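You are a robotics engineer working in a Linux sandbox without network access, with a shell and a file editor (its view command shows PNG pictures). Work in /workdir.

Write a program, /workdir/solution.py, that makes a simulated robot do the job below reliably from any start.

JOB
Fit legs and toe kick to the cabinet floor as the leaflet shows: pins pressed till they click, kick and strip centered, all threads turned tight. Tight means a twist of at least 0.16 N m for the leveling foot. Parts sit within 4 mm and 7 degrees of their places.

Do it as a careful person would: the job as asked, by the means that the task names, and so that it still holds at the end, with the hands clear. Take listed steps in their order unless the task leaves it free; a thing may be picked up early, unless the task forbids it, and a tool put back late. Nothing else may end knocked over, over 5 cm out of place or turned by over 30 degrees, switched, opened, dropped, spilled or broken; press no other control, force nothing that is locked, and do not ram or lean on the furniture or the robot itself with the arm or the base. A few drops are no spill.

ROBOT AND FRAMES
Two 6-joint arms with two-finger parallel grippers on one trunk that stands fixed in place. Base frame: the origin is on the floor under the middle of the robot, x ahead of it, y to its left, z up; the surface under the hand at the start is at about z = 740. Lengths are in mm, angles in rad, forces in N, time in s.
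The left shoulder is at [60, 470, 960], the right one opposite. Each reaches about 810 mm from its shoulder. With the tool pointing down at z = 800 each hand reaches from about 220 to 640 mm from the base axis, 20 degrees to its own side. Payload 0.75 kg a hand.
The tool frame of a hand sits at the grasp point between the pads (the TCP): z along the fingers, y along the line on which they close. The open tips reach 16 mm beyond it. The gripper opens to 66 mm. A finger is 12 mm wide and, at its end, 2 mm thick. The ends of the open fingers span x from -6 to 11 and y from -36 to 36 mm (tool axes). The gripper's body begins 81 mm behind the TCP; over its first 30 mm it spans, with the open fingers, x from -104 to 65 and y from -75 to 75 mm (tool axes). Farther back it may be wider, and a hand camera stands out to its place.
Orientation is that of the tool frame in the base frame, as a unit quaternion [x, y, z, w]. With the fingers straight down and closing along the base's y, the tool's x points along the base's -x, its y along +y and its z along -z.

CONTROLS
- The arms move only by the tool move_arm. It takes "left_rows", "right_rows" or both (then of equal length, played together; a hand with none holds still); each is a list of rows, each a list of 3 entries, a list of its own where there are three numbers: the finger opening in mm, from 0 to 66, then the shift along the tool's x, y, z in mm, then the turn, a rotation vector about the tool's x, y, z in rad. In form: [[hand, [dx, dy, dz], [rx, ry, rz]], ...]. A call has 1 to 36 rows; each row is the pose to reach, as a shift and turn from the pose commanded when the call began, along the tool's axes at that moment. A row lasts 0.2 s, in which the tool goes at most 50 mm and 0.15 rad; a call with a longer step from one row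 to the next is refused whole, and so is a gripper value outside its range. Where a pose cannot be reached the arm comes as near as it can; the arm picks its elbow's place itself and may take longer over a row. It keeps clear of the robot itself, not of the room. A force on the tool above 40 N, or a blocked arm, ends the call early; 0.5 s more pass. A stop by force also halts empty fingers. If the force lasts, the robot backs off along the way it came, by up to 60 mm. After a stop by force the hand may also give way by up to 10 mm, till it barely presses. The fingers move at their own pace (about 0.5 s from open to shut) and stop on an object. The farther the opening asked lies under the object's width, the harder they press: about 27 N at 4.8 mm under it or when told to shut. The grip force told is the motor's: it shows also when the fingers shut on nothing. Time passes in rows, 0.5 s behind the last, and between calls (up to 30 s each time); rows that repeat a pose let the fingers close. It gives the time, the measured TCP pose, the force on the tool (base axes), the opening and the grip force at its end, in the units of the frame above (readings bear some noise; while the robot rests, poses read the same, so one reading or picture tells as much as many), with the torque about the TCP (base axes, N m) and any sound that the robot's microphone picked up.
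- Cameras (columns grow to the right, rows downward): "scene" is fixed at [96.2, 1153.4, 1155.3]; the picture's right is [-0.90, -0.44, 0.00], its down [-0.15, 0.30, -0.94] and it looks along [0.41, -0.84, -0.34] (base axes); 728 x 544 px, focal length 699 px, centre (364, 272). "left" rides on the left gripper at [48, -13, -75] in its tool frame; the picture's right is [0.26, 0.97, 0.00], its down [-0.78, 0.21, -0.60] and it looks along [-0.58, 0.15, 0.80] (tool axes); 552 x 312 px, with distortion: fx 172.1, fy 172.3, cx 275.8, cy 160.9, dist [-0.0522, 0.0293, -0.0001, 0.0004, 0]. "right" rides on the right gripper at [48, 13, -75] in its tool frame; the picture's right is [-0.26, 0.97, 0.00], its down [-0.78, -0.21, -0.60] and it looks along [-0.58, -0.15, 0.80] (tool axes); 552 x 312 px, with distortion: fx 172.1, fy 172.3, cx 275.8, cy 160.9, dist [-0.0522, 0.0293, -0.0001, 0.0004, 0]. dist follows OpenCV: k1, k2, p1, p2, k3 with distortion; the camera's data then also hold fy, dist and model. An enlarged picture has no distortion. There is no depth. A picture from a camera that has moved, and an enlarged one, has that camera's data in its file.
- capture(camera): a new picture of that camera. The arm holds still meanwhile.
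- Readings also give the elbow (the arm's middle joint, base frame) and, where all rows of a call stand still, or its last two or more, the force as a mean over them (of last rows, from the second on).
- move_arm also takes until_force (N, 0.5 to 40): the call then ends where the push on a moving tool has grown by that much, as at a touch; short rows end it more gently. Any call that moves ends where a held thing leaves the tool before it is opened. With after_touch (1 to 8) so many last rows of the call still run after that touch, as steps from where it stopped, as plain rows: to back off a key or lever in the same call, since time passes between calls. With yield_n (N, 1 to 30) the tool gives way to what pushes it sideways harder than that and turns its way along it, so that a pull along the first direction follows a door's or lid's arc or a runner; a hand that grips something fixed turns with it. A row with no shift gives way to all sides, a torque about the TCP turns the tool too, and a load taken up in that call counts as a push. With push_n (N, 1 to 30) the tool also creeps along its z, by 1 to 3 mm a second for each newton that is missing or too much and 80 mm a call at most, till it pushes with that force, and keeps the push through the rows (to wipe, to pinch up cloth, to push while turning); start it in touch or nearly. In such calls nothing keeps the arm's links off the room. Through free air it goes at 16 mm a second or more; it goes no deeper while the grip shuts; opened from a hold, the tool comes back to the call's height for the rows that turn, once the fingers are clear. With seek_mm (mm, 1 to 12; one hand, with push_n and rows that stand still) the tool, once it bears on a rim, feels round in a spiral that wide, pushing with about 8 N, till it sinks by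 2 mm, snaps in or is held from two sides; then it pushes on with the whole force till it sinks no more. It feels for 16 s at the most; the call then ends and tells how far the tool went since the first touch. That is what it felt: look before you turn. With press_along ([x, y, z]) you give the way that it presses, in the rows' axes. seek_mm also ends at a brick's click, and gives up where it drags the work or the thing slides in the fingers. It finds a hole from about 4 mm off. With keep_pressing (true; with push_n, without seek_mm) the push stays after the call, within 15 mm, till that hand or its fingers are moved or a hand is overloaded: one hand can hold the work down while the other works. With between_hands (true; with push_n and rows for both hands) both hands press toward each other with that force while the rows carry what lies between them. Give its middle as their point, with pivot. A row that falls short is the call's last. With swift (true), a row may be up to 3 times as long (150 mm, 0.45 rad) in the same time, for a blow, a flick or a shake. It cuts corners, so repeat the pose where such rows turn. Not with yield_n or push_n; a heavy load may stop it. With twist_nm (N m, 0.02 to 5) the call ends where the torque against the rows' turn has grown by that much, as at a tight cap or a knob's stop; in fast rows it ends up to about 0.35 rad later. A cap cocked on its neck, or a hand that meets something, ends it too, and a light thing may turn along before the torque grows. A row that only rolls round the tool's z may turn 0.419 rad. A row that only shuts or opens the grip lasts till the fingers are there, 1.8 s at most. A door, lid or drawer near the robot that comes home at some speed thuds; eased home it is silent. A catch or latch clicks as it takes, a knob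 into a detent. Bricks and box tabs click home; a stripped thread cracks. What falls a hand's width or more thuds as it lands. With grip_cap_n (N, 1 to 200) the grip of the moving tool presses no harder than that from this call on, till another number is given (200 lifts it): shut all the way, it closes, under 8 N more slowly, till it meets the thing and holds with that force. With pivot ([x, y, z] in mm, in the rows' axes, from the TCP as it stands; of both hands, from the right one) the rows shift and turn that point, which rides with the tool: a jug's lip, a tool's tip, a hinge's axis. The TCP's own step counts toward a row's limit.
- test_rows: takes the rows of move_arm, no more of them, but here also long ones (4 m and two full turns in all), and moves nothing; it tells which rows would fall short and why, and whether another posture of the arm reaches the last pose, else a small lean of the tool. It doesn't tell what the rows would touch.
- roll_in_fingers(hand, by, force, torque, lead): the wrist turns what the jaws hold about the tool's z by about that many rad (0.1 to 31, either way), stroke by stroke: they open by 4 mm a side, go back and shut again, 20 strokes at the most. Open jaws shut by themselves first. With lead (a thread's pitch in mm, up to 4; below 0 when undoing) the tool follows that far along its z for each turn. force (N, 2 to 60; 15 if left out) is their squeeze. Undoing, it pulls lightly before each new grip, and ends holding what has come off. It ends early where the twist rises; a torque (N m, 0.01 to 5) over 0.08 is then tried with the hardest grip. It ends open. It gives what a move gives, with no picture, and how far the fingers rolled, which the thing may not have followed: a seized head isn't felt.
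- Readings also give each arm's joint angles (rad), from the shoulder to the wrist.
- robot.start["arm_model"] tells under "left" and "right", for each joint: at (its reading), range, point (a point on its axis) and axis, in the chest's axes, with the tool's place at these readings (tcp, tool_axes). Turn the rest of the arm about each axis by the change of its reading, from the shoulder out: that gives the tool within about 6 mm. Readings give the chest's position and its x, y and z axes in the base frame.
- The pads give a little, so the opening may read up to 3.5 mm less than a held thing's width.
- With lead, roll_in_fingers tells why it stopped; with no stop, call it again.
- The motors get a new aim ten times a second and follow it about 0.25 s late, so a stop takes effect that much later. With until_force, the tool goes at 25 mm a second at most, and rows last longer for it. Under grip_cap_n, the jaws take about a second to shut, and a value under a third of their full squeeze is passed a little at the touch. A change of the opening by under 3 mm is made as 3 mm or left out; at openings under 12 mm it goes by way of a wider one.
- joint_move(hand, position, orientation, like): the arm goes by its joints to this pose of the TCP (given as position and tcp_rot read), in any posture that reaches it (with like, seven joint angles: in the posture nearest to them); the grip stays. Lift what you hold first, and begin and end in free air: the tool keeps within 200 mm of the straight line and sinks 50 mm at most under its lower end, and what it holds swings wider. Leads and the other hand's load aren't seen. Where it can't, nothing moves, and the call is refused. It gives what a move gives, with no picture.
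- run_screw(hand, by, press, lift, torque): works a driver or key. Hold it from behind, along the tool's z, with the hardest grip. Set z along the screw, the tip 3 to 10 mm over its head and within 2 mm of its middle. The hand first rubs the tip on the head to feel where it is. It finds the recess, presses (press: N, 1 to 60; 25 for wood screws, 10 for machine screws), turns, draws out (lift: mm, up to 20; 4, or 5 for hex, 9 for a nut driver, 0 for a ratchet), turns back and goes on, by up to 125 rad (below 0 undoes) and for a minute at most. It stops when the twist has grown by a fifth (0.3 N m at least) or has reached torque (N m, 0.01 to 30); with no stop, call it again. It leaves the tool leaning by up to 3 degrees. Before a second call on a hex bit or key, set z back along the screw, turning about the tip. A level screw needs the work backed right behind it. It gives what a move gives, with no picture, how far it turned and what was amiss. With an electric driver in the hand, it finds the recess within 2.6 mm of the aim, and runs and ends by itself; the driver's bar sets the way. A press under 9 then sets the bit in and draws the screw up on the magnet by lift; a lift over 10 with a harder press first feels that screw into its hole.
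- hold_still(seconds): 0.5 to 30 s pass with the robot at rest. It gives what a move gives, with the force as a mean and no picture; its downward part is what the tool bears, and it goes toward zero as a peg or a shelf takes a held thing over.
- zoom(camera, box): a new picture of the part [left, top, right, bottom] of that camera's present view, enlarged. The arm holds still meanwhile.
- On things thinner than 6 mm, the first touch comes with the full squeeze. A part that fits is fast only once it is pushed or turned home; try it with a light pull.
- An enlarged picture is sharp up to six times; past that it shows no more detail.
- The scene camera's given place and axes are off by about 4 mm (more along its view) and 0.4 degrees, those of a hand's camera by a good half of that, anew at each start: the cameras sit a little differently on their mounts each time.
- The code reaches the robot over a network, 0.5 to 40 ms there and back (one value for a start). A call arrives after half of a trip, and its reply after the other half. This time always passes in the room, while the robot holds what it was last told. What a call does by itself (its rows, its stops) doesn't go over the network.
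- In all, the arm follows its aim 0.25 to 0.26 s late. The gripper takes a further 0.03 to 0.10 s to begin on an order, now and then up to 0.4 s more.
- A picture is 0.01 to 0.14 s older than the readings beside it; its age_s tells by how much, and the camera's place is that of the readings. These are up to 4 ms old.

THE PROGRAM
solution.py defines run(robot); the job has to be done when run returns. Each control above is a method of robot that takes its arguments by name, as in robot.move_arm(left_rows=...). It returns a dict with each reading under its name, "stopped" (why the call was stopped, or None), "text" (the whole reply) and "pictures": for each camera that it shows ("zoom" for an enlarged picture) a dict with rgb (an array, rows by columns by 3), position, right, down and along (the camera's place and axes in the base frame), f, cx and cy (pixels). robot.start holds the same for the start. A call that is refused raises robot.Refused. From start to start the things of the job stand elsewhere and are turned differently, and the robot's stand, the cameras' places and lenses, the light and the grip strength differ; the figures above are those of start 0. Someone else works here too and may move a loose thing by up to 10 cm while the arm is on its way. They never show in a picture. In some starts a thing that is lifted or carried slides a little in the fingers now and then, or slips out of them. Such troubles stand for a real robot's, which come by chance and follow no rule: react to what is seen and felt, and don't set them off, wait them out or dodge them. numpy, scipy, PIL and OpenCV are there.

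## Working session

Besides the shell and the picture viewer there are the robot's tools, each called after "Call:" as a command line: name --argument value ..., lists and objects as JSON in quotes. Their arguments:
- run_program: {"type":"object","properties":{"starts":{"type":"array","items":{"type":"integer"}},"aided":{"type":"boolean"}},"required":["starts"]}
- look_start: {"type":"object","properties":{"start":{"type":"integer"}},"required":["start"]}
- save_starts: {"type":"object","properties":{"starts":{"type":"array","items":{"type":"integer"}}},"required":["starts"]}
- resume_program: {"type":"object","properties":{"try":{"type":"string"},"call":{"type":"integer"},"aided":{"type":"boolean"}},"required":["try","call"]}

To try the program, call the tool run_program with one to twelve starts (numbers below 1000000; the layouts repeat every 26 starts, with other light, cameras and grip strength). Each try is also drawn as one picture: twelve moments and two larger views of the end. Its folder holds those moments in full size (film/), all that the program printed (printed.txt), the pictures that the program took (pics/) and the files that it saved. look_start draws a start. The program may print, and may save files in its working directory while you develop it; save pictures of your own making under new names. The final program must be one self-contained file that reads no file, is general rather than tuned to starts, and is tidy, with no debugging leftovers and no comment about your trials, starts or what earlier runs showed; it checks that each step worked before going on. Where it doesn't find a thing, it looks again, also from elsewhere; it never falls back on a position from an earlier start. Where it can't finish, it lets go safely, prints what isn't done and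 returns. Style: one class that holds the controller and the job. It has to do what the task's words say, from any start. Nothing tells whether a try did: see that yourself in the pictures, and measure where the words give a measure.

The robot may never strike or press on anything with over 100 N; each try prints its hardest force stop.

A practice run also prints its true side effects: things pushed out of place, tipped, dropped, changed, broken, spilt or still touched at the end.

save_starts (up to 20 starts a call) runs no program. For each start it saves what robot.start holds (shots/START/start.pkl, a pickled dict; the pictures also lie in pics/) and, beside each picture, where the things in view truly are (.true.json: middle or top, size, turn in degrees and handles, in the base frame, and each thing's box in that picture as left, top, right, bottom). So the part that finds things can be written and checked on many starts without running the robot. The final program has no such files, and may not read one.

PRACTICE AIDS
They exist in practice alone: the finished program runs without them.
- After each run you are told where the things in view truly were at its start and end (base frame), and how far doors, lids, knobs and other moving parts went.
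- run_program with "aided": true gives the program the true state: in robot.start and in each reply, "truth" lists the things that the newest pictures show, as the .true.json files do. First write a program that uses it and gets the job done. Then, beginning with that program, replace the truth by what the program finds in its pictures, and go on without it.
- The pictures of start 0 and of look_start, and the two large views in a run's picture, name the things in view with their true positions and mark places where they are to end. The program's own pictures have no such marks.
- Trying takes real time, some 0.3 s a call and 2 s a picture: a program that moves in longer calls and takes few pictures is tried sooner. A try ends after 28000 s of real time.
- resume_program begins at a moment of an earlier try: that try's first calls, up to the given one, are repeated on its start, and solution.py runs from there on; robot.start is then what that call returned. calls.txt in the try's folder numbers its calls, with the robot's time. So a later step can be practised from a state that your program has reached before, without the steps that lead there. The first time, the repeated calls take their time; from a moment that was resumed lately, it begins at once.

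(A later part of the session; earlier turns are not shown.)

```bash
cd /workdir; cat src/e_grasp.py src/f_arm.py
```

```text
# ---------------------------------------------------------------- ways to hold a part

# Point on the part, line along which the fingers close, width there, where that point lies on the pads (x, z),
# and the price of fitting the part with that pinch. Spare pinches only serve to fetch a part from an awkward place.
SPARE = np.inf
PINCHES = {
    'socket': [*(((0, 0, 15), axis, 36.9, (PAD_X, 8), 0) for axis in (EX, EY)), ((8, 0, 2), EY, 42., (PAD_X, 11), SPARE)],
    'pin': [((0, 0, 7), EY, 16., (PAD_X, 12), 0), ((0, 0, 0), EZ, 28.3, (PAD_X, 12), SPARE)],
    'leg': [((0, 0, 72), EY, 28., (PAD_X, 2), 0), ((0, 0, 72), EY, 28., (PAD_X, 9), 3)],
    'clip': [((0, 0, 14), EX, 37., (PAD_X, 7), 0), ((0, 33, 19), EX, 28., (PAD_X, 4), SPARE),
             ((0, 23.5, 14), EZ, 28., (PAD_X, 11), SPARE),
             *(((x, 30.1, 19.5), EY, 31.4, (PAD_X, 12), SPARE) for x in (-4.5, 4.5))],
    'foot': [((0, 0, 20), EY, 46., (0, 7), 0), ((0, 0, 7), EY, 33.2, (PAD_X, 12), SPARE)],
    'kick': [((x, 0, z), EY, 12., (PAD_X, 3), abs(x) / 30 + price)
             for x in (0, 20, -20, 40, -40) for z, price in ((35, 0), (45, 3), (63, 16))],
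    'strip': [*(((x, 0, 9), EY, 19.2, (PAD_X, 11), abs(x) / 30) for x in (0, 30, -30, 60, -60)),
              *(((x, 0, 8), EZ, 16., (PAD_X, 10), SPARE) for x in (0, 20, -20))],
}
# Fingers need not close square on a part, which then swings into line: the leans and twists that serve, in degrees.
LEANS = {'kick': range(-40, 41, 2), 'strip': range(-24, 25, 2), 'socket': range(-18, 19, 6), 'clip': range(-18, 19, 6),
         'leg': range(-12, 13, 6)}
TWISTS = dict.fromkeys(('socket', 'pin', 'leg', 'clip'), range(-24, 25, 8))
# A bar is hooked in: it leans about its outer lower edge, comes down beside its place and is pushed over.
BARS = {'kick': Record(edge=np.array([0, 6., 0]), lean=15 * DEG, aside=-3.5),
        'strip': Record(edge=np.array([0, 6.5, 0]), lean=13 * DEG, aside=4.)}


@lru_cache(None)
def holds(kind):
    """All ways to hold a part: its pose in the tool frame and the width between the pads."""
    found = []
    for point, axis, width, (x, z), price in PINCHES[kind]:
        for y in (axis, -axis):
            for angle in np.arange(-180, 180, 15 if axis[2] else 5) * DEG:
                way = turn(y * angle) @ (EX if axis[2] else -EZ)
                T = inv(frame(point, np.transpose([np.cross(y, way), y, way])) @ frame([-x, 0, -z]))
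                if play(kind, T, width + 4) > .2 and (price < SPARE or play(kind, T, width + 14) > 2):
                    found.append(Record(T=T, width=width, point=point, pinch=apply(T, point), price=price))
    return found


def play(kind, T, opening):
    """The room between the open hand and a part that lies at T in the tool frame."""
    return distance(SHAPES[kind], apply(inv(T), hand_points(2 * int(opening / 2)))).min()


def twins(kind, T):
    """The poses that look the same as T."""
    count = FOLDS.get(kind, 1) or 24
    return [T @ frame(R=turn(EZ * 2 * PI * k / count)) for k in range(count)]


def swung(kind, T, lean, twist):
    """For each hold, the pose into which a part at T swings as fingers that lean and are twisted close on it."""
    points = apply(T, [hold.point for hold in holds(kind)])
    if kind == 'kick':
        points[:, 2] = T[2, 3] + 35
    axes = np.array([hold.T[1, :3] for hold in holds(kind)]) @ T[:3, :3].T
    lift = np.array([EZ * (hold.width / 2 + 4) * abs(np.sin(lean)) for hold in holds(kind)])
    R = turn(EZ * twist) @ Rotation.from_rotvec(unit(np.cross(EZ, axes)) * lean).as_matrix()
    poses = np.tile(T, (len(R), 1, 1))
    poses[:, :3, :3], poses[:, :3, 3] = R @ T[:3, :3], points + lift + np.einsum('hij,hj->hi', R, T[:3, 3] - points)
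    return poses


def hooked(kind, lean, aside, height):
    """The pose of a bar on its way in, in the frame of its seat; lean and aside are shares of the full ones."""
    bar = BARS[kind]
    return frame(bar.edge + [0, aside * bar.aside, height], turn(-EX * lean * bar.lean)) @ frame(-bar.edge)


def over(value, limit, scale):
    return (np.maximum(value - limit, 0) / scale) ** 2


def strain(q, T):
    """How awkward postures are: a leaning tool, a stretched elbow, a straight or far turned wrist."""
    q = np.moveaxis(q, -1, 0)
    return (over(np.arccos(np.clip(-T[..., 2, 2], -1, 1)), 0, .5) + over(.85, q[2], .18) + over(.6, q[4], .25)
            + over(abs(q[3]), 1.2, .6) + over(abs(q[5]), 1.6, .9) + over(q[4], 1.85, .2))


def cheapest_stops(cost, extra):
    """The cheapest way from the first row's place to the second's, by way of up to two of the other rows.

    cost tells how hard each hold (column) is at each place, extra is the price of a further carry.
    Returns the total and the (place, hold) pairs at which the part is taken and set down.
    """
    holding, trail, best = cost[0], [[(0, h)] for h in range(cost.shape[1])], (np.inf, [])
    for carries in range(3 if len(cost) > 2 else 1):
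        if carries:
            lying = holding + cost[2:]
            again = lying.min(1)[:, None] + cost[2:] + extra
            came = lying.argmin(1)
            trail = [trail[came[r]] + [(r + 2, came[r]), (r + 2, h)] for h, r in enumerate(again.argmin(0))]
            holding = again.min(0)
        total = holding + cost[1]
        if total.min() < best[0]:
            best = total.min(), trail[total.argmin()] + [(1, total.argmin())]
        if best[0] < (carries + 1) * extra:
            break
    return best

# ---------------------------------------------------------------- the controller and the job

# The points of the table that each hand looks down on to see all of it.
SWEEPS = {
    'left': [(560, 130), (680, 200), (760, 400), (730, 620), (650, 400), (610, 640), (530, 400), (490, 640),
             (410, 400), (380, 640), (300, 400), (290, 620)],
    'right': [(560, 20), (680, -90), (670, -320), (550, -110), (550, -340), (430, -90), (430, -340), (310, -90), (310, -320)],
}
# The grip (N) that a foot is turned with, the twist (N m) that counts as tight, the time (s) that one part may take.
CLUTCH, TIGHT, PATIENCE = 19., .3, 700.
Trouble = RuntimeError


class CabinetBase:
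    """Controls both arms and does the job."""

    def __init__(self, robot):
        self.robot = robot
        self.mishaps = (Trouble, ValueError, LookupError, ArithmeticError, cv2.error, robot.Refused)
        self.arms = {hand: Record(error=np.zeros(18), opening=66., held=None, white=None, trim=np.zeros(6), synced=False)
                     for hand in SIDE}
        self.things = [Record(kind='platform', T=frame(), fitted=False)]
        self.panel = None
        self.fitted = {}
        self.sightings = []
        self.vacant = []
        self.lost = []
        self.strayed = set()
        self.clicks = self.clock = self.deadline = 0
        self.busy = None
        self.scene = lens_of(robot.start['pictures']['scene'])
        self.note(robot.start)
        for hand, arm in self.arms.items():
            arm.lens = lens_of(robot.start['pictures'][hand])
            arm.given_mount = inv(arm.read) @ arm.lens.given
            arm.mount = arm.finger_mount = arm.given_mount
            arm.command = arm.read

    # ------------------------------------------------------------ readings

    def note(self, reply):
        self.clock = reply.get('clock', self.clock)
        self.clicks += any(word in reply.get('text', '').partition('heard')[2] for word in ('snap', 'click'))
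        for hand, arm in self.arms.items():
            if hand + '_position' in reply:
                q = np.delete(reply[hand + '_joint angles'], 2)
                arm.read = frame(reply[hand + '_position'], forward(hand, q)[:3, :3])
                arm.q = inverse(hand, arm.read)
                arm.width = reply[hand + '_opening']
                arm.force = np.array(reply.get(hand + '_mean force', reply[hand + '_force']))
                arm.torque = np.array(reply[hand + '_wrist_torque'])
        return reply

    def pose_at(self, hand, q):
        """Where the tool truly is at read joint angles q."""
        return forward(hand, q + joint_error(hand, q, self.arms[hand].error))

    def tool(self, hand):
        return self.pose_at(hand, self.arms[hand].q)

    def joints_for(self, hand, T, slack=0.):
        """Joint readings that put the tool truly at T, or None where the arm can't."""
        true = inverse(hand, T)
        if ((true < LOWEST_JOINTS - .12) | (true > HIGHEST_JOINTS + .12)).any():
            return None
        error = self.arms[hand].error
        q = true - joint_error(hand, true - error[:6], error)
        inside = (q > LOWEST_JOINTS - slack).all() and (q < HIGHEST_JOINTS + slack).all()
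        return q if inside and true[2] > LOWEST_JOINTS[2] - slack else None

    # ------------------------------------------------------------ free space

    def clearance(self, points, skip=()):
        """How far points stay from the table and the known things, up to 40 mm."""
        least = min(40., points[:, 2].min() - TABLE)
        low, high = points.min(0) - least, points.max(0) + least
        carried = [arm.held.thing for arm in self.arms.values() if arm.held]
        for thing in self.things:
            s = SHAPES[thing.kind]
            middle = apply(thing.T, s.middle)
            reach = abs(thing.T[:3, :3]) @ (s.high - s.middle)
            if (middle + reach < low).any() or (middle - reach > high).any():
                continue
            near = points[(abs(points - middle) < reach + max(least, 0)).all(1)]
            if len(near) and not any(thing is other for other in (*skip, *carried)):
                least = min(least, distance(s, apply(inv(thing.T), near)).min())
        return least

    def bulk(self, hand, opening=None, held=True):
        """Points of the hand and what it holds, in the tool frame."""
        arm = self.arms[hand]
        points = hand_points(2 * int(np.ceil((max(arm.opening, arm.width) if opening is None else opening) / 2)))
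        if held and arm.held:
            points = np.vstack([points, apply(arm.held.T, part_points(arm.held.thing.kind))])
        return points

    def line(self, hand, A, B, step=25.):
        """Joint path on which the tool goes straight from A to B, or None."""
        way = gap(B, A)
        count = int(max(1, np.ceil(norm(way[:3]) / step), np.ceil(norm(way[3:]) / .12)))
        path = [self.joints_for(hand, nudged(A, way * k / count), .06) for k in range(1, count + 1)]
        return None if any(q is None for q in path) else path

    def raised(self, hand, T, height):
        """Joint path from T up to a height, drawing in where the arm is too short for that."""
        if height <= T[2, 3]:
            return []
        inward = unit((shoulder(hand) - T[:3, 3] + T[:3, 2] * HAND) * [1, 1, 0])
        paths = [self.line(hand, T, moved(T, EZ * (height - T[2, 3]) + inward * pull)) for pull in (0, 15, 30, 60, 100, -40)]
        return max((path for path in paths if path), key=lambda path: min(path[-1][2], .6), default=None)

    def route(self, hand, goal):
        """The lowest joint path to a tool pose that keeps clear of everything, or None."""
        start, q_start, q_goal = self.tool(hand), self.arms[hand].q, self.joints_for(hand, goal, .06)
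        if q_goal is None:
            return None
        points = self.bulk(hand)
        ends = [(T[:3, 3], self.clearance(apply(T, points)) - 1.5) for T in (start, goal)]
        held = self.arms[hand].held
        low = (max if held and held.thing.kind == 'kick' else min)(start[2, 3], goal[2, 3])
        for share, height in product((1, .4), low + np.array([0, 25, 50, 80, 110, 150, 190, 240, 300])):
            up, down = self.raised(hand, start, height), self.raised(hand, goal, height)
            if up is None or down is None:
                continue
            a, b = [q_start, *up][-1], [q_goal, *down][-1]
            way = gap(forward(hand, b), forward(hand, a))
            count = int(max(1, norm(way[:3]) / 22, abs(b - a).sum() / .22))
            path = [*up, *(a + (b - a) * k / count for k in range(1, count + 1)), *[q_goal, *down][-2::-1]]
            for q in path:
                T = self.pose_at(hand, q)
                need = share * min(16, *(max(free, 0) + .05 * norm(T[:3, 3] - p) for p, free in ends))
                if self.clearance(apply(T, points)) < need:
                    break
            else:
                return path
        return None

    # ------------------------------------------------------------ motion

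    def send(self, hand, poses, **options):
        """Command poses (as the motors read them), one a row; tells whether the call ran through."""
        arm = self.arms[hand]
        steps = [inv(arm.command) @ T for T in poses]
        rows = [[float(arm.opening), s[:3, 3].tolist(), rotvec(s).tolist()] for s in steps]
        reply = self.note(self.robot.move_arm(**{hand + '_rows': rows}, **options))
        whole = not reply['stopped'] and 'out of reach' not in reply['text']
        arm.command = poses[-1] if whole else forward(hand, arm.q + self.lead(hand, arm.q))
        arm.synced &= whole
        arm.reply = reply
        return whole

    def lead(self, hand, q, direction=0.):
        """How far the joints' aims must lie ahead of q, against sag and against friction in a direction."""
        weight = weight_on(hand, q)
        return self.arms[hand].trim + SAG * weight + (PLAY + PLAY_UNDER_WEIGHT * abs(weight)) * direction

    def resync(self, hand):
        """Make the commanded pose, which no reading tells, a known one. The hand has to be in free air."""
        arm = self.arms[hand]
        goal = forward(hand, arm.q + self.lead(hand, arm.q))
        self.note(self.robot.joint_move(hand=hand, position=goal[:3, 3].tolist(), like=np.insert(arm.q, 2, 0).tolist(),
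                                        orientation=Rotation.from_matrix(goal[:3, :3]).as_quat().tolist()))
        arm.command, arm.synced = goal, True

    def follow(self, hand, path, pace=1., **options):
        """Run along a joint path, starting and ending gently."""
        arm = self.arms[hand]
        knots = np.array([inverse(hand, arm.command), *path])
        poses = [forward(hand, q) for q in knots]
        ways = np.array([gap(b, a) for a, b in zip(poses, poses[1:])])
        cost = np.maximum(np.linalg.norm(ways[:, :3], axis=1) / 44, np.linalg.norm(ways[:, 3:], axis=1) / .12)
        steps = abs(np.diff(knots, axis=0)).max(1) / np.interp(np.minimum(knots[1:, 2], knots[:-1, 2]), [.4, .9], [.06, .2])
        cost = np.r_[0, np.cumsum(np.maximum(cost, steps) + 1e-6)] / pace
        speeds = np.ones(int(np.ceil(cost[-1] + .9)))
        speeds[[0, -1]] = .55
        marks = np.cumsum(speeds) / speeds.sum() * cost[-1]
        rows = [forward(hand, [np.interp(m, cost, j) for j in knots.T]) for m in marks]
        while rows:
            turned = [norm(rotvec(inv(arm.command) @ T)) for T in rows[:36]]
            count = next((k for k, a in enumerate(turned) if a > 2.7), len(turned))
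            if not self.send(hand, rows[:count], **options):
                return False
            rows = rows[count:]
        return True

    def travel(self, hand, goal):
        """Go to a pose through free air. Joint friction can read as a touch, so a stop is followed by a slower try."""
        arm = self.arms[hand]
        for pace in (.6 if arm.held else 1., .3):
            if not arm.synced:
                self.resync(hand)
            path = self.route(hand, goal)
            for _ in range(2):
                if path is None and self.tool(hand)[2, 3] < TABLE + 200:
                    self.rise(hand, 35, .4)
                    path = self.route(hand, goal)
            if path is None:
                raise Trouble('no free way for the %s hand' % hand)
            arm.trim *= max(.3, 1 - norm(path[-1] - arm.q))
            if self.follow(hand, [q + self.lead(hand, q) for q in path], pace):
                return
            if arm.held and not self.grips(hand):
                break
        raise Trouble('the %s hand was stopped on its way' % hand)

    def grips(self, hand):
        """Whether the opening still is that of the part that was taken."""
        arm = self.arms[hand]
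        return -5 < arm.width - arm.held.hold.width < 2.5

    def set_fingers(self, hand, opening, **options):
        arm = self.arms[hand]
        arm.opening = float(np.clip(opening, 0, 66))
        self.send(hand, [arm.command], **options)

    def park(self, hand):
        goal = frame([300, 520 * SIDE[hand], 1010], pointing(0))
        if norm(self.tool(hand)[:3, 3] - goal[:3, 3]) > 30:
            self.travel(hand, goal)
```

```bash
cd /workdir; cat src/g_look.py src/h_plan.py
```

```text
    # ------------------------------------------------------------ looking

    def snap(self, hand, box):
        """An enlarged picture of a part of the hand camera's view."""
        arm = self.arms[hand]
        view = make_view(self.robot.zoom(camera=hand, box=[float(b) for b in box])['pictures']['zoom'])
        arm.read = view.given @ inv(arm.given_mount)
        arm.q = inverse(hand, arm.read)
        view.hand, view.q, view.width = hand, arm.q, int(round(arm.width))
        self.locate(view)
        return view

    def locate(self, view):
        """Give a view its camera pose, as far as the arm's errors are known by now."""
        view.tool = self.pose_at(view.hand, view.q)
        view.T = view.tool @ self.arms[view.hand].mount
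        view.screens = [(fingers(view.width, 1.5), view.tool)]
        view.white = self.arms[view.hand].white

    def look(self, hand, points, margin=10.):
        """A picture enlarged around world points, with a margin in mm."""
        return self.snap(hand, box_around(self.arms[hand].lens, self.tool(hand) @ self.arms[hand].mount, points, margin))

    def look_across(self, points, margin=10.):
        """A picture of the fixed camera, enlarged around world points."""
        box = box_around(self.scene, self.scene.T, points, margin)
        view = make_view(self.robot.zoom(camera='scene', box=box)['pictures']['zoom'])
        view.T = self.scene.T @ inv(self.scene.given) @ view.given
        view.screens = [(part, self.tool(hand)) for hand, arm in self.arms.items()
                        for part in (fingers(int(arm.width), 1.5), BODY)]
        return view

    def align_scene(self):
        """Correct the fixed camera's pose by where it sees the panel."""
        view = self.look_across(apply(self.panel.T, part_points('panel')), 25)
        others = screens_of(t for t in self.things if t is not self.panel)
        shifts = square(24, 24, 3) @ view.T[:3, :3].T
        start = best_votes('panel', [self.panel.T], [view], shifts, 3, others)[0][1]
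        found = fit(SHAPES['panel'], self.panel.T, spread(10, .6), [view], others, 6, start)
        if found.score > .35:
            self.scene.T = self.panel.T @ inv(found.T) @ self.scene.T

    def viewpoint(self, hand, aim, reach, R):
        """The tool pose with axes R from which aim shows just above the finger tips, reach away."""
        sight = R @ unit([-.2, .08 * SIDE[hand], 1])
        return frame(aim - sight * reach - R @ self.arms[hand].mount[:3, 3], R)

    def overlook(self, hand, aim, reach=330., yaw=0., tilt=0., roll=0.):
        """Go to look down on a point, leaning more where the arm is short, and take a wide picture."""
        away = np.asarray(aim) - shoulder(hand)
        outward = np.cross(unit(away * [1, 1, 0]), EZ)
        for lean in np.array([0, 8, 16, 24, 32, 40, -10, -20]) * DEG:
            goal = self.viewpoint(hand, aim, reach, turn(outward * lean) @ pointing(yaw, tilt, roll))
            if self.joints_for(hand, goal) is not None and self.clearance(apply(goal, self.bulk(hand))) > 25:
                self.travel(hand, goal)
                size = self.arms[hand].lens.size
                return self.snap(hand, size[[0, 1, 0, 1]] * [.24, 0, .76, .52])
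        return None

    # ------------------------------------------------------------ calibration

    def measure_fingers(self, hand):
        """Fix the camera's place on the hand by where it sees the finger tips."""
        arm = self.arms[hand]
        view = self.look(hand, apply(self.tool(hand), [[0, -36, 8], [0, 36, 8]]), 14)
        view.T, view.screens = arm.given_mount, []
        model, prior = finger_tips(arm.width), spread(2.5, .2, lever=FINGER_TIP)
        tips = max((fit(model, frame(), prior, [view], blur=9, start=frame([x, y, 0]))
                    for x in (-2.5, 0, 2.5) for y in (-2.5, 0, 2.5)), key=lambda found: found.score)
        if tips.score > .6:
            arm.mount = arm.finger_mount = moved(arm.given_mount, FINGER_TIP - apply(tips.T, FINGER_TIP))
        return tips.score > .6

    def panel_guesses(self, view):
        """Poses of the panel that would explain a blue label in the view."""
        r, g, b = np.moveaxis(smoothed(view) + 1, 2, 0)
        blue = cv2.morphologyEx(((b > 1.15 * r) & (b > .95 * g)).astype(np.uint8), cv2.MORPH_CLOSE, np.ones((3, 3)))
        for contour in cv2.findContours(blue, cv2.RETR_EXTERNAL, cv2.CHAIN_APPROX_NONE)[0]:
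            middle, size, angle = cv2.minAreaRect(on_plane(view, contour[:, 0], PANEL_TOP)[:, :2].astype(np.float32))
            if 95 < max(size) < 175 and 10 < min(size) < 34:
                for half in (0, PI):
                    R = turn(EZ * (angle * DEG + half + (size[0] < size[1]) * PI / 2))
                    yield frame([*middle, PANEL_TOP], R) @ frame([0, -62, 0])

    def sight_panel(self, view):
        """Find the panel in a view however wrong the arm reads, and learn the arm's errors from it."""
        panel, loose = SHAPES['panel'], spread(40, 8)
        best = fit(panel, self.panel.T, loose, [view], blur=12) if self.panel else Record(score=0)
        for guess in self.panel_guesses(view):
            for tilt in np.array([(0, 0), (4, 0), (-4, 0), (0, 4), (0, -4), (5, 5), (-5, 5), (5, -5), (-5, -5)]) * DEG:
                if best.score < .62:
                    start = nudged(guess @ frame([0, 62, 0]), np.r_[0, 0, 0, tilt, 0]) @ frame([0, -62, 0])
                    best = max(best, fit(panel, start, loose, [view], blur=14), key=lambda found: found.score)
        if best.score < .55 or best.seen < 120:
            return False
        if self.panel is None:
            self.panel = Record(kind='panel', T=upright(best.T, PANEL_TOP), fitted=True)
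            self.things.append(self.panel)
        noise = best.cov + spread(.5, .07, lever=view.T[:3, 3] - best.T[:3, 3])
        self.sightings.append((view.hand, view.q, inv(view.T) @ best.T, np.linalg.cholesky(np.linalg.inv(noise)).T))
        self.solve_errors()
        return True

    def solve_errors(self):
        """The joint errors, camera turns and panel pose that best explain all sightings of the panel."""
        scale = np.r_[np.r_[2, 2, 2, 4, 4, 4, np.full(6, .5), np.full(6, .25), np.full(3, .25)] * DEG, .15, .15, .3]
        tips, panel = frame(FINGER_TIP), self.panel.T

        def unpack(x):
            for arm, part in zip(self.arms.values(), x[3:].reshape(2, -1) * scale):
                arm.error = part[:18]
                arm.mount = tips @ frame(part[21:], turn(part[18:21])) @ inv(tips) @ arm.finger_mount
            self.panel.T = nudged(panel, np.r_[x[:2], 0, 0, 0, x[2] * DEG])

        def misfit(x):
            unpack(x)
            return np.concatenate([x[3:]] + [
                weight @ gap(self.pose_at(hand, q) @ self.arms[hand].mount @ seen, self.panel.T)
                for hand, q, seen, weight in self.sightings])

        unpack(least_squares(misfit, np.zeros(3 + 2 * len(scale)), loss='soft_l1', f_scale=2., max_nfev=15).x)

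    def calibrate(self, hand):
        """Look at the panel from several postures; returns the views."""
        side, views, good = SIDE[hand], [], 0
        for aim in ((430, 130), (380, 60), (380, 220), (480, 130), (330, 130), (430, -40), (430, 320)):
            if self.panel is None:
                views.append(self.overlook(hand, [*aim, TABLE], 350, -.6 * side))
                if views[-1] and not self.sight_panel(views[-1]):
                    self.sight_panel(self.snap(hand, [0, 0, *self.arms[hand].lens.size]))
        if self.panel is None:
            raise Trouble('the panel was not found')
        for yaw, tilt, roll, reach in ((-50, 0, 0, 330), (5, 10, -22, 300), (-110, 18, 12, 300), (-165, -10, 20, 300),
                                       (-70, -15, 0, 300), (-30, 25, 15, 320), (-90, 5, -15, 330), (-10, 0, 0, 330)):
            if good < 5:
                aim = self.panel.T[:3, 3] + [15, 20 * side, 0]
                views.append(self.overlook(hand, aim, reach, yaw * DEG * side, tilt * DEG, roll * DEG * side))
                good += bool(views[-1]) and self.sight_panel(views[-1])
        if good < 3:
            raise Trouble('the %s hand could not be calibrated' % hand)
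        return [view for view in views if view]

    def sweep(self, hand, spots):
        views = [self.overlook(hand, [*spot, TABLE]) for spot in spots]
        return [view for view in views if view]

    def survey(self):
        """Calibrate both arms, take pictures of the whole table and find the things on it."""
        views = []
        self.things = [thing for thing in self.things if thing.kind in ('platform', 'panel')]
        self.park('right')
        for hand, spots in SWEEPS.items():
            for yaw, y in ((0, 420), (-1, 300), (-.5, 150)):
                self.overlook(hand, [400, y * SIDE[hand], TABLE], yaw=yaw * SIDE[hand])
                if self.measure_fingers(hand):
                    break
            self.set_fingers(hand, 0)
            own = self.calibrate(hand) + self.sweep(hand, spots)
            self.park(hand)
            self.arms[hand].white = table_colour(own, self.panel.T)
            views += own
        for view in views:
            self.locate(view)
        for kind in ('kick', 'strip', 'block'):
            bar = find_bar(kind, views, screens_of(self.things), TABLE + 6 * (kind == 'kick'))
            if bar.score > .45:
                self.things.append(bar)
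                if kind == 'kick':
                    self.things.append(Record(kind='stand', T=moved(bar.T, -6 * EZ), fitted=False))
                    self.things.append(find_leaflet(views, bar.T[:3, 3], screens_of(self.things)))
        for kind in ('pin', 'socket', 'foot', 'clip', 'leg'):
            self.things += find_parts(kind, views, self.things)
        self.align_scene()

    def forget(self, thing):
        """Note that a part is no longer where it was."""
        print('A %s is not where it was; looking for it.' % thing.kind)
        self.things = [other for other in self.things if other is not thing]
        self.lost.append(thing)
        self.strayed.add(thing.kind)

    def doubt(self, thing):
        """Note that a part could not be taken where it seemed to be."""
        self.vacant.append(Record(kind=thing.kind, T=thing.T))
        self.forget(thing)

    def tried(self, part):
        """Whether a part has twice been sought in vain in that very pose."""
        return sum(other.kind == part.kind and norm(middle_of(other) - middle_of(part)) < 15
                   and other.T[2, :3] @ part.T[2, :3] > .8 for other in self.vacant) > 1

    def loose(self, kind):
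        """The parts of a kind that are still to be fitted, after searching for whatever is missing."""
        if not any(thing.kind == kind and not thing.fitted for thing in self.things + self.lost):
            self.lost.append(Record(kind=kind, T=self.panel.T, fitted=False))
        while self.lost:
            self.rediscover(self.lost[0])
            self.lost.pop(0)
        return [thing for thing in self.things if thing.kind == kind and not thing.fitted]

    def rediscover(self, thing):
        """Look for a part around where it last was, then all over the table."""
        kind, place = thing.kind, middle_of(thing)
        near = 'left' if place[1] > 0 else 'right'
        views, seen, best = [], [], Record(score=0.)
        rounds = [(near, place[:2] + np.array([(55, 0), (-55, 0)])),
                  (near, place[:2] + np.array([(130, 90), (130, -90), (-110, 90), (-110, -90)])),
                  *((hand, [*SWEEPS[hand], (430, 130), (310, 130)]) for hand in sorted(SIDE, key=near.__ne__))]
        for (hand, spots), enough in zip(rounds, (.55, .5, .5, .46)):
            self.free_view(hand)
            views += self.sweep(hand, spots)
            if kind in BARS:
                best = max(best, find_fallen(kind, views, self.things), key=lambda bar: bar.score)
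            else:
                usual = [part for part in find_parts(kind, views, self.things) if not self.tried(part)]
                best = max([best, *usual], key=lambda part: part.score)
                if best.score < .6:
                    best = max(best, self.search(kind, views, seen, hand), key=lambda part: part.score)
            if best.score > enough + .1 * (kind in BARS) - .1 * (kind == 'leg'):
                thing.T = best.T
                self.things.append(thing)
                return
        raise Trouble('a %s was not found' % kind)

    def search(self, kind, views, seen, hand):
        """Look closely at the places where some views hint at a fallen part; seen lists those that were looked at.

        The known things are left out of the search, except that a pin may lie on a socket.
        """
        if not seen:
            self.follow_panel(hand)
        known = [thing for thing in self.things if (kind, thing.kind) != ('pin', 'socket')]
        views, found = [novel(view, known) for view in views], [Record(score=0., worth=0.)]
        hints = [part for spot in stray_spots(kind, views, known, self.panel)[:5]
                 for part in find_strays(kind, grounded(spot, self.things), views, self.things)[:1]]
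        for hint in sorted(hints, key=lambda part: -part.worth):
            place = grounded(middle_of(hint), self.things)
            if len(found) > 2 or found[-1].score > .6 or any(norm(place - other) < 25 for other in seen):
                continue
            seen.append(place)
            hand, close = 'left' if place[1] > 60 else 'right', []
            self.free_view(hand)
            for yaw, roll in ((-.3, .3), (-.8, -.3)):
                tries = (self.overlook(hand, place, reach, yaw * SIDE[hand], 0, roll) for reach in (210, 270))
                close += [novel(view, known) for view in [next(filter(None, tries), None)] if view]
            found += [part for part in find_strays(kind, place, close, self.things) if not self.tried(part)][:1]
        return max(found, key=lambda part: part.worth)

    def free_view(self, hand):
        """Get the other hand and this one's fingers out of the picture."""
        self.park(OTHER[hand])
        self.arms[hand].opening = 0.

    def follow_panel(self, hand):
        """Find the panel again, and move the parts that are fitted to it along."""
        arm = self.arms[hand]
        for aside, yaw in ((0, -50), (90, 0), (-90, -90)):
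            view = self.overlook(hand, self.panel.T[:3, 3] + aside * EY, 350, yaw * DEG * SIDE[hand])
            if view is None:
                continue
            if arm.held:
                view.screens.append((SHAPES[arm.held.thing.kind], self.carried(hand)))
            poses = [self.panel.T @ frame(R=turn(EZ * a * DEG)) for a in range(-24, 25, 3)]
            fits = []
            for T in [self.panel.T, *(T for _, T in best_votes('panel', poses, [view], square(110, 110, 5), 5)[:3])]:
                parts = [(s, T @ inv(self.panel.T) @ P) for s, P in screens_of(self.fitted.values())]
                fits.append(fit(SHAPES['panel'], T, slide(8, 3), [view], parts, 8))
            found = max(fits, key=lambda found: found.score * min(found.seen, 150))
            if found.score > .5 and found.seen > 80:
                change = upright(found.T, PANEL_TOP) @ inv(self.panel.T)
                for thing in (self.panel, *self.fitted.values()):
                    thing.T = change @ thing.T
                return
        raise Trouble('the panel was not found again')

    # ------------------------------------------------------------ planning

    def hardness(self, hand, tools, rise=45.):
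        """The strain of the arm at tool poses; infinite where it can't get there from rise above."""
        high, offset = tools.copy(), self.arms[hand].error[:6]
        high[..., 2, 3] += rise
        able = True
        for T in (high, tools):
            true = inverse(hand, T)
            q = true - offset
            able = able & ((q > LOWEST_JOINTS + .02) & (q < HIGHEST_JOINTS - .02)).all(-1) & (true[..., 2] > LOWEST_JOINTS[2])
        return np.where(able, strain(q, tools), np.inf)

    def crowding(self, tool, opening, skip):
        """The price of little room for the hand at a pose."""
        points = apply(tool, hand_points(2 * int(opening / 2)))
        near = np.linalg.norm(points - apply(tool, FINGER_TIP), axis=1) < opening / 2 + 25
        tips, body = self.clearance(points[near], skip), self.clearance(points[~near], skip)
        return over(5, tips, 4) + over(12, body, 4) if tips > 0 and body > 3 else np.inf

    def room(self, points, skip):
        """How far points on the table or the panel lie from the known things."""
        return np.min([distance(SHAPES[t.kind], apply(inv(t.T), points + EZ * z)) for t in self.things
                       if not any(t is other for other in skip) for z in (3, 14)], 0)

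    def rests(self, thing, goal):
        """Poses, grouped by looks, in which a part can be set down at free places; on its side too if it has fallen over."""
        kind, s = thing.kind, SHAPES[thing.kind]
        if kind in BARS:
            return [twins(kind, T) for T in (self.panel.T @ LANES[kind], *self.bar_places(thing), *self.trestles(thing))]
        spots, panel = SPOTS.copy(), SHAPES['panel']
        inside = (abs(apply(inv(self.panel.T), spots)[:, :2]) < panel.high[:2] - s.radius).all(1)
        edge = distance(panel, apply(inv(self.panel.T), spots + 9 * EZ))
        spots[inside, 2] = PANEL_TOP
        room = np.minimum(self.room(spots, [thing, self.panel]), np.where(inside, np.inf, edge + 10))
        need = norm((s.high - s.low)[:2]) / 2 + 26
        spots, room = spots[room > need], np.minimum(room[room > need], need + 40)
        reach = [np.linalg.norm(spots - shoulder(hand), axis=1) for hand in SIDE]
        chosen, groups = [], []
        for far, count in ((np.maximum(*reach), 8), (np.linalg.norm(spots - middle_of(thing), axis=1) / 2, 4),
                           (np.linalg.norm(spots - goal[:3, 3], axis=1) / 2, 4)):
            chosen += list(np.argsort(far - room)[:count])
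        for k, down in enumerate(DOWNS[kind]):
            if k == 0 or (kind != 'pin' and thing.T[2, 2] < .5 and abs(down[2]) < .5):
                folds = (FOLDS.get(kind, 1) or 24) if down[2] == -1 else 1
                groups += [[resting(kind, down, spot, 2 * PI * (step / 24 + n / folds), spot[2]) for n in range(folds)]
                           for spot in spots[np.unique(chosen)] for step in range(24 // folds)]
        return groups

    def bar_places(self, bar):
        """Poses in which a bar stands free on the table, near a shoulder or near where it is."""
        poses = np.array([frame(spot, turn(EZ * k * PI / 8)) for spot in SPOTS[::2] for k in range(8)])
        points = poses[:, None, :3, 3] + poses[:, None, :3, 0] * np.linspace(-190, 190, 13)[:, None]
        inside = ((points > SPOTS.min(0) - 25) & (points < SPOTS.max(0) + 50)).all((1, 2))
        room = self.room(points[inside].reshape(-1, 3), [bar]).reshape(-1, 13).min(1)
        poses, room = poses[inside][room > 30], np.minimum(room[room > 30], 80)
        ranks = [np.argsort(np.linalg.norm(poses[:, :3, 3] - p, axis=1) / 6 - room)[:12]
                 for p in (*map(shoulder, SIDE), bar.T[:3, 3])]
        return poses[np.unique(ranks)]

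    def trestles(self, bar):
        """Poses of a strip that has rolled over on top of two feet, where a level hand can turn it back."""
        if bar.kind != 'strip' or bar.T[2, 2] > .7 or ('foot', 3) not in self.fitted:
            return []
        tops = apply(self.panel.T, CORNERS @ np.eye(2, 3))
        downs = DOWNS['strip'][:1 + int(bar.T[2, 2] < -.7)]
        return [resting('strip', down, (a + b) / 2, np.arctan2(*(b - a)[1::-1]), FOOT_TOP) for down in downs
                for i, j in ((0, 1), (2, 3), (0, 2), (1, 3)) for a, b in ((tops[i], tops[j]), (tops[j], tops[i]))]

    def plan(self, thing, goals, rise, relay=True, onward=None):
        """The first carry on the easiest way of a part to one of the goals, or None.

        Where one carry can't do it, the part is set down on the way and taken anew, maybe by the other hand.
        onward is the motion that follows at the goal, for which the hand needs room as well.
        """
        kind = thing.kind
        sources = [(T, lean * DEG, twist * DEG) for T in twins(kind, thing.T)
                   for lean in LEANS.get(kind, [0]) for twist in TWISTS.get(kind, [0])]
        places = [[T for T, _, _ in sources], goals] + (self.rests(thing, goals[0]) if relay else [])
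        poses, first = np.concatenate(places), np.cumsum([0] + [len(place) for place in places])
        choices = [(hand, hold) for hand in SIDE for hold in holds(kind)]
        backs = np.array([inv(hold.T) for hold in holds(kind)])
        tools = poses[:, None] @ backs
        level = (kind in BARS) | (abs(tools[..., 2, 1]) < np.where(np.arange(len(poses)) < first[1], .6, .2)[:, None])
        aloft = (kind == 'strip') & (poses[:, 2, 3] > PANEL_TOP + 100) & (np.arange(len(poses)) >= first[2])
        tools[:first[1]] = np.array([swung(kind, *source) for source in sources]) @ backs
        cost = np.full((len(poses), 2, len(backs)), np.inf)
        p, h = np.nonzero(level & (tools[..., 2, 2] < np.where(aloft, .1, -.45)[:, None]))
        for k, hand in enumerate(SIDE):
            cost[p, k, h] = self.hardness(hand, tools[p, h], np.where(p < first[1], 40, rise))
        cost = cost.reshape(len(poses), -1)
        cost[:first[1]] += [[over(abs(lean), 0, .12) + over(abs(twist), 0, .2) + bool(lean or twist)]
                            for _, lean, twist in sources]
        cost[first[1]:first[2]] = 1.5 * cost[first[1]:first[2]] + [hold.price for _, hold in choices]
        cost[first[2]:] += [1 if hold.price == SPARE else hold.price for _, hold in choices]

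        def opening(p, n, hold):
            misfit = abs(np.array(sources[p][1:])).sum() if n == 0 else 0
            return min(66., hold.width + (8 if n == 1 else 14) + {'kick': 70, 'strip': 0}.get(kind, 28) * misfit)

        least, checked = np.minimum.reduceat(cost, first[:-1]), set()
        while True:
            total, stops = cheapest_stops(least, 3.)
            stances = [(first[n] + cost[first[n]:first[n + 1], h].argmin(), n, h) for n, h in stops]
            if checked.issuperset(stances):
                break
            for p, n, h in set(stances) - checked:
                hold = choices[h][1]
                tool, room = tools[p, h % len(backs)], opening(p, n, hold)
                fouls = n == 0 and (play(kind, inv(tool) @ poses[p], room) < 0
                                    or hold.price == SPARE and self.crowding(tool, hold.width + 2, [thing]) == np.inf)
                cost[p, h] += np.inf if fouls else self.crowding(tool, room, [thing])
                if n == 1 and onward is not None:
                    cost[p, h] += 2 * self.crowding(onward @ tool, room, [thing])
                least[n, h] = cost[first[n]:first[n + 1], h].min()
            checked.update(stances)
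        if not stances:
            return None
        (p, _, h), (end, _, _) = stances[:2]
        hand, hold = choices[h]
        return Record(cost=total, thing=thing, hand=hand, hold=hold, source=poses[p], opening=opening(p, 0, hold),
                      stance=inv(poses[p]) @ tools[p, h % len(backs)], goal=poses[end], way=end - first[1],
                      last=len(stances) == 2)

    def easiest(self, tools, opening, skip=()):
        """The hand and the pose, out of some tool poses, that are the easiest."""
        best = np.inf, None, None
        for hand in SIDE:
            cost = self.hardness(hand, np.array(tools))
            for k in np.argsort(cost):
                if cost[k] < best[0]:
                    best = min(best, (cost[k] + self.crowding(tools[k], opening, skip), hand, tools[k]), key=lambda b: b[0])
        if best[1] is None:
            raise Trouble('no hand reaches the place')
        return best[1:]
```

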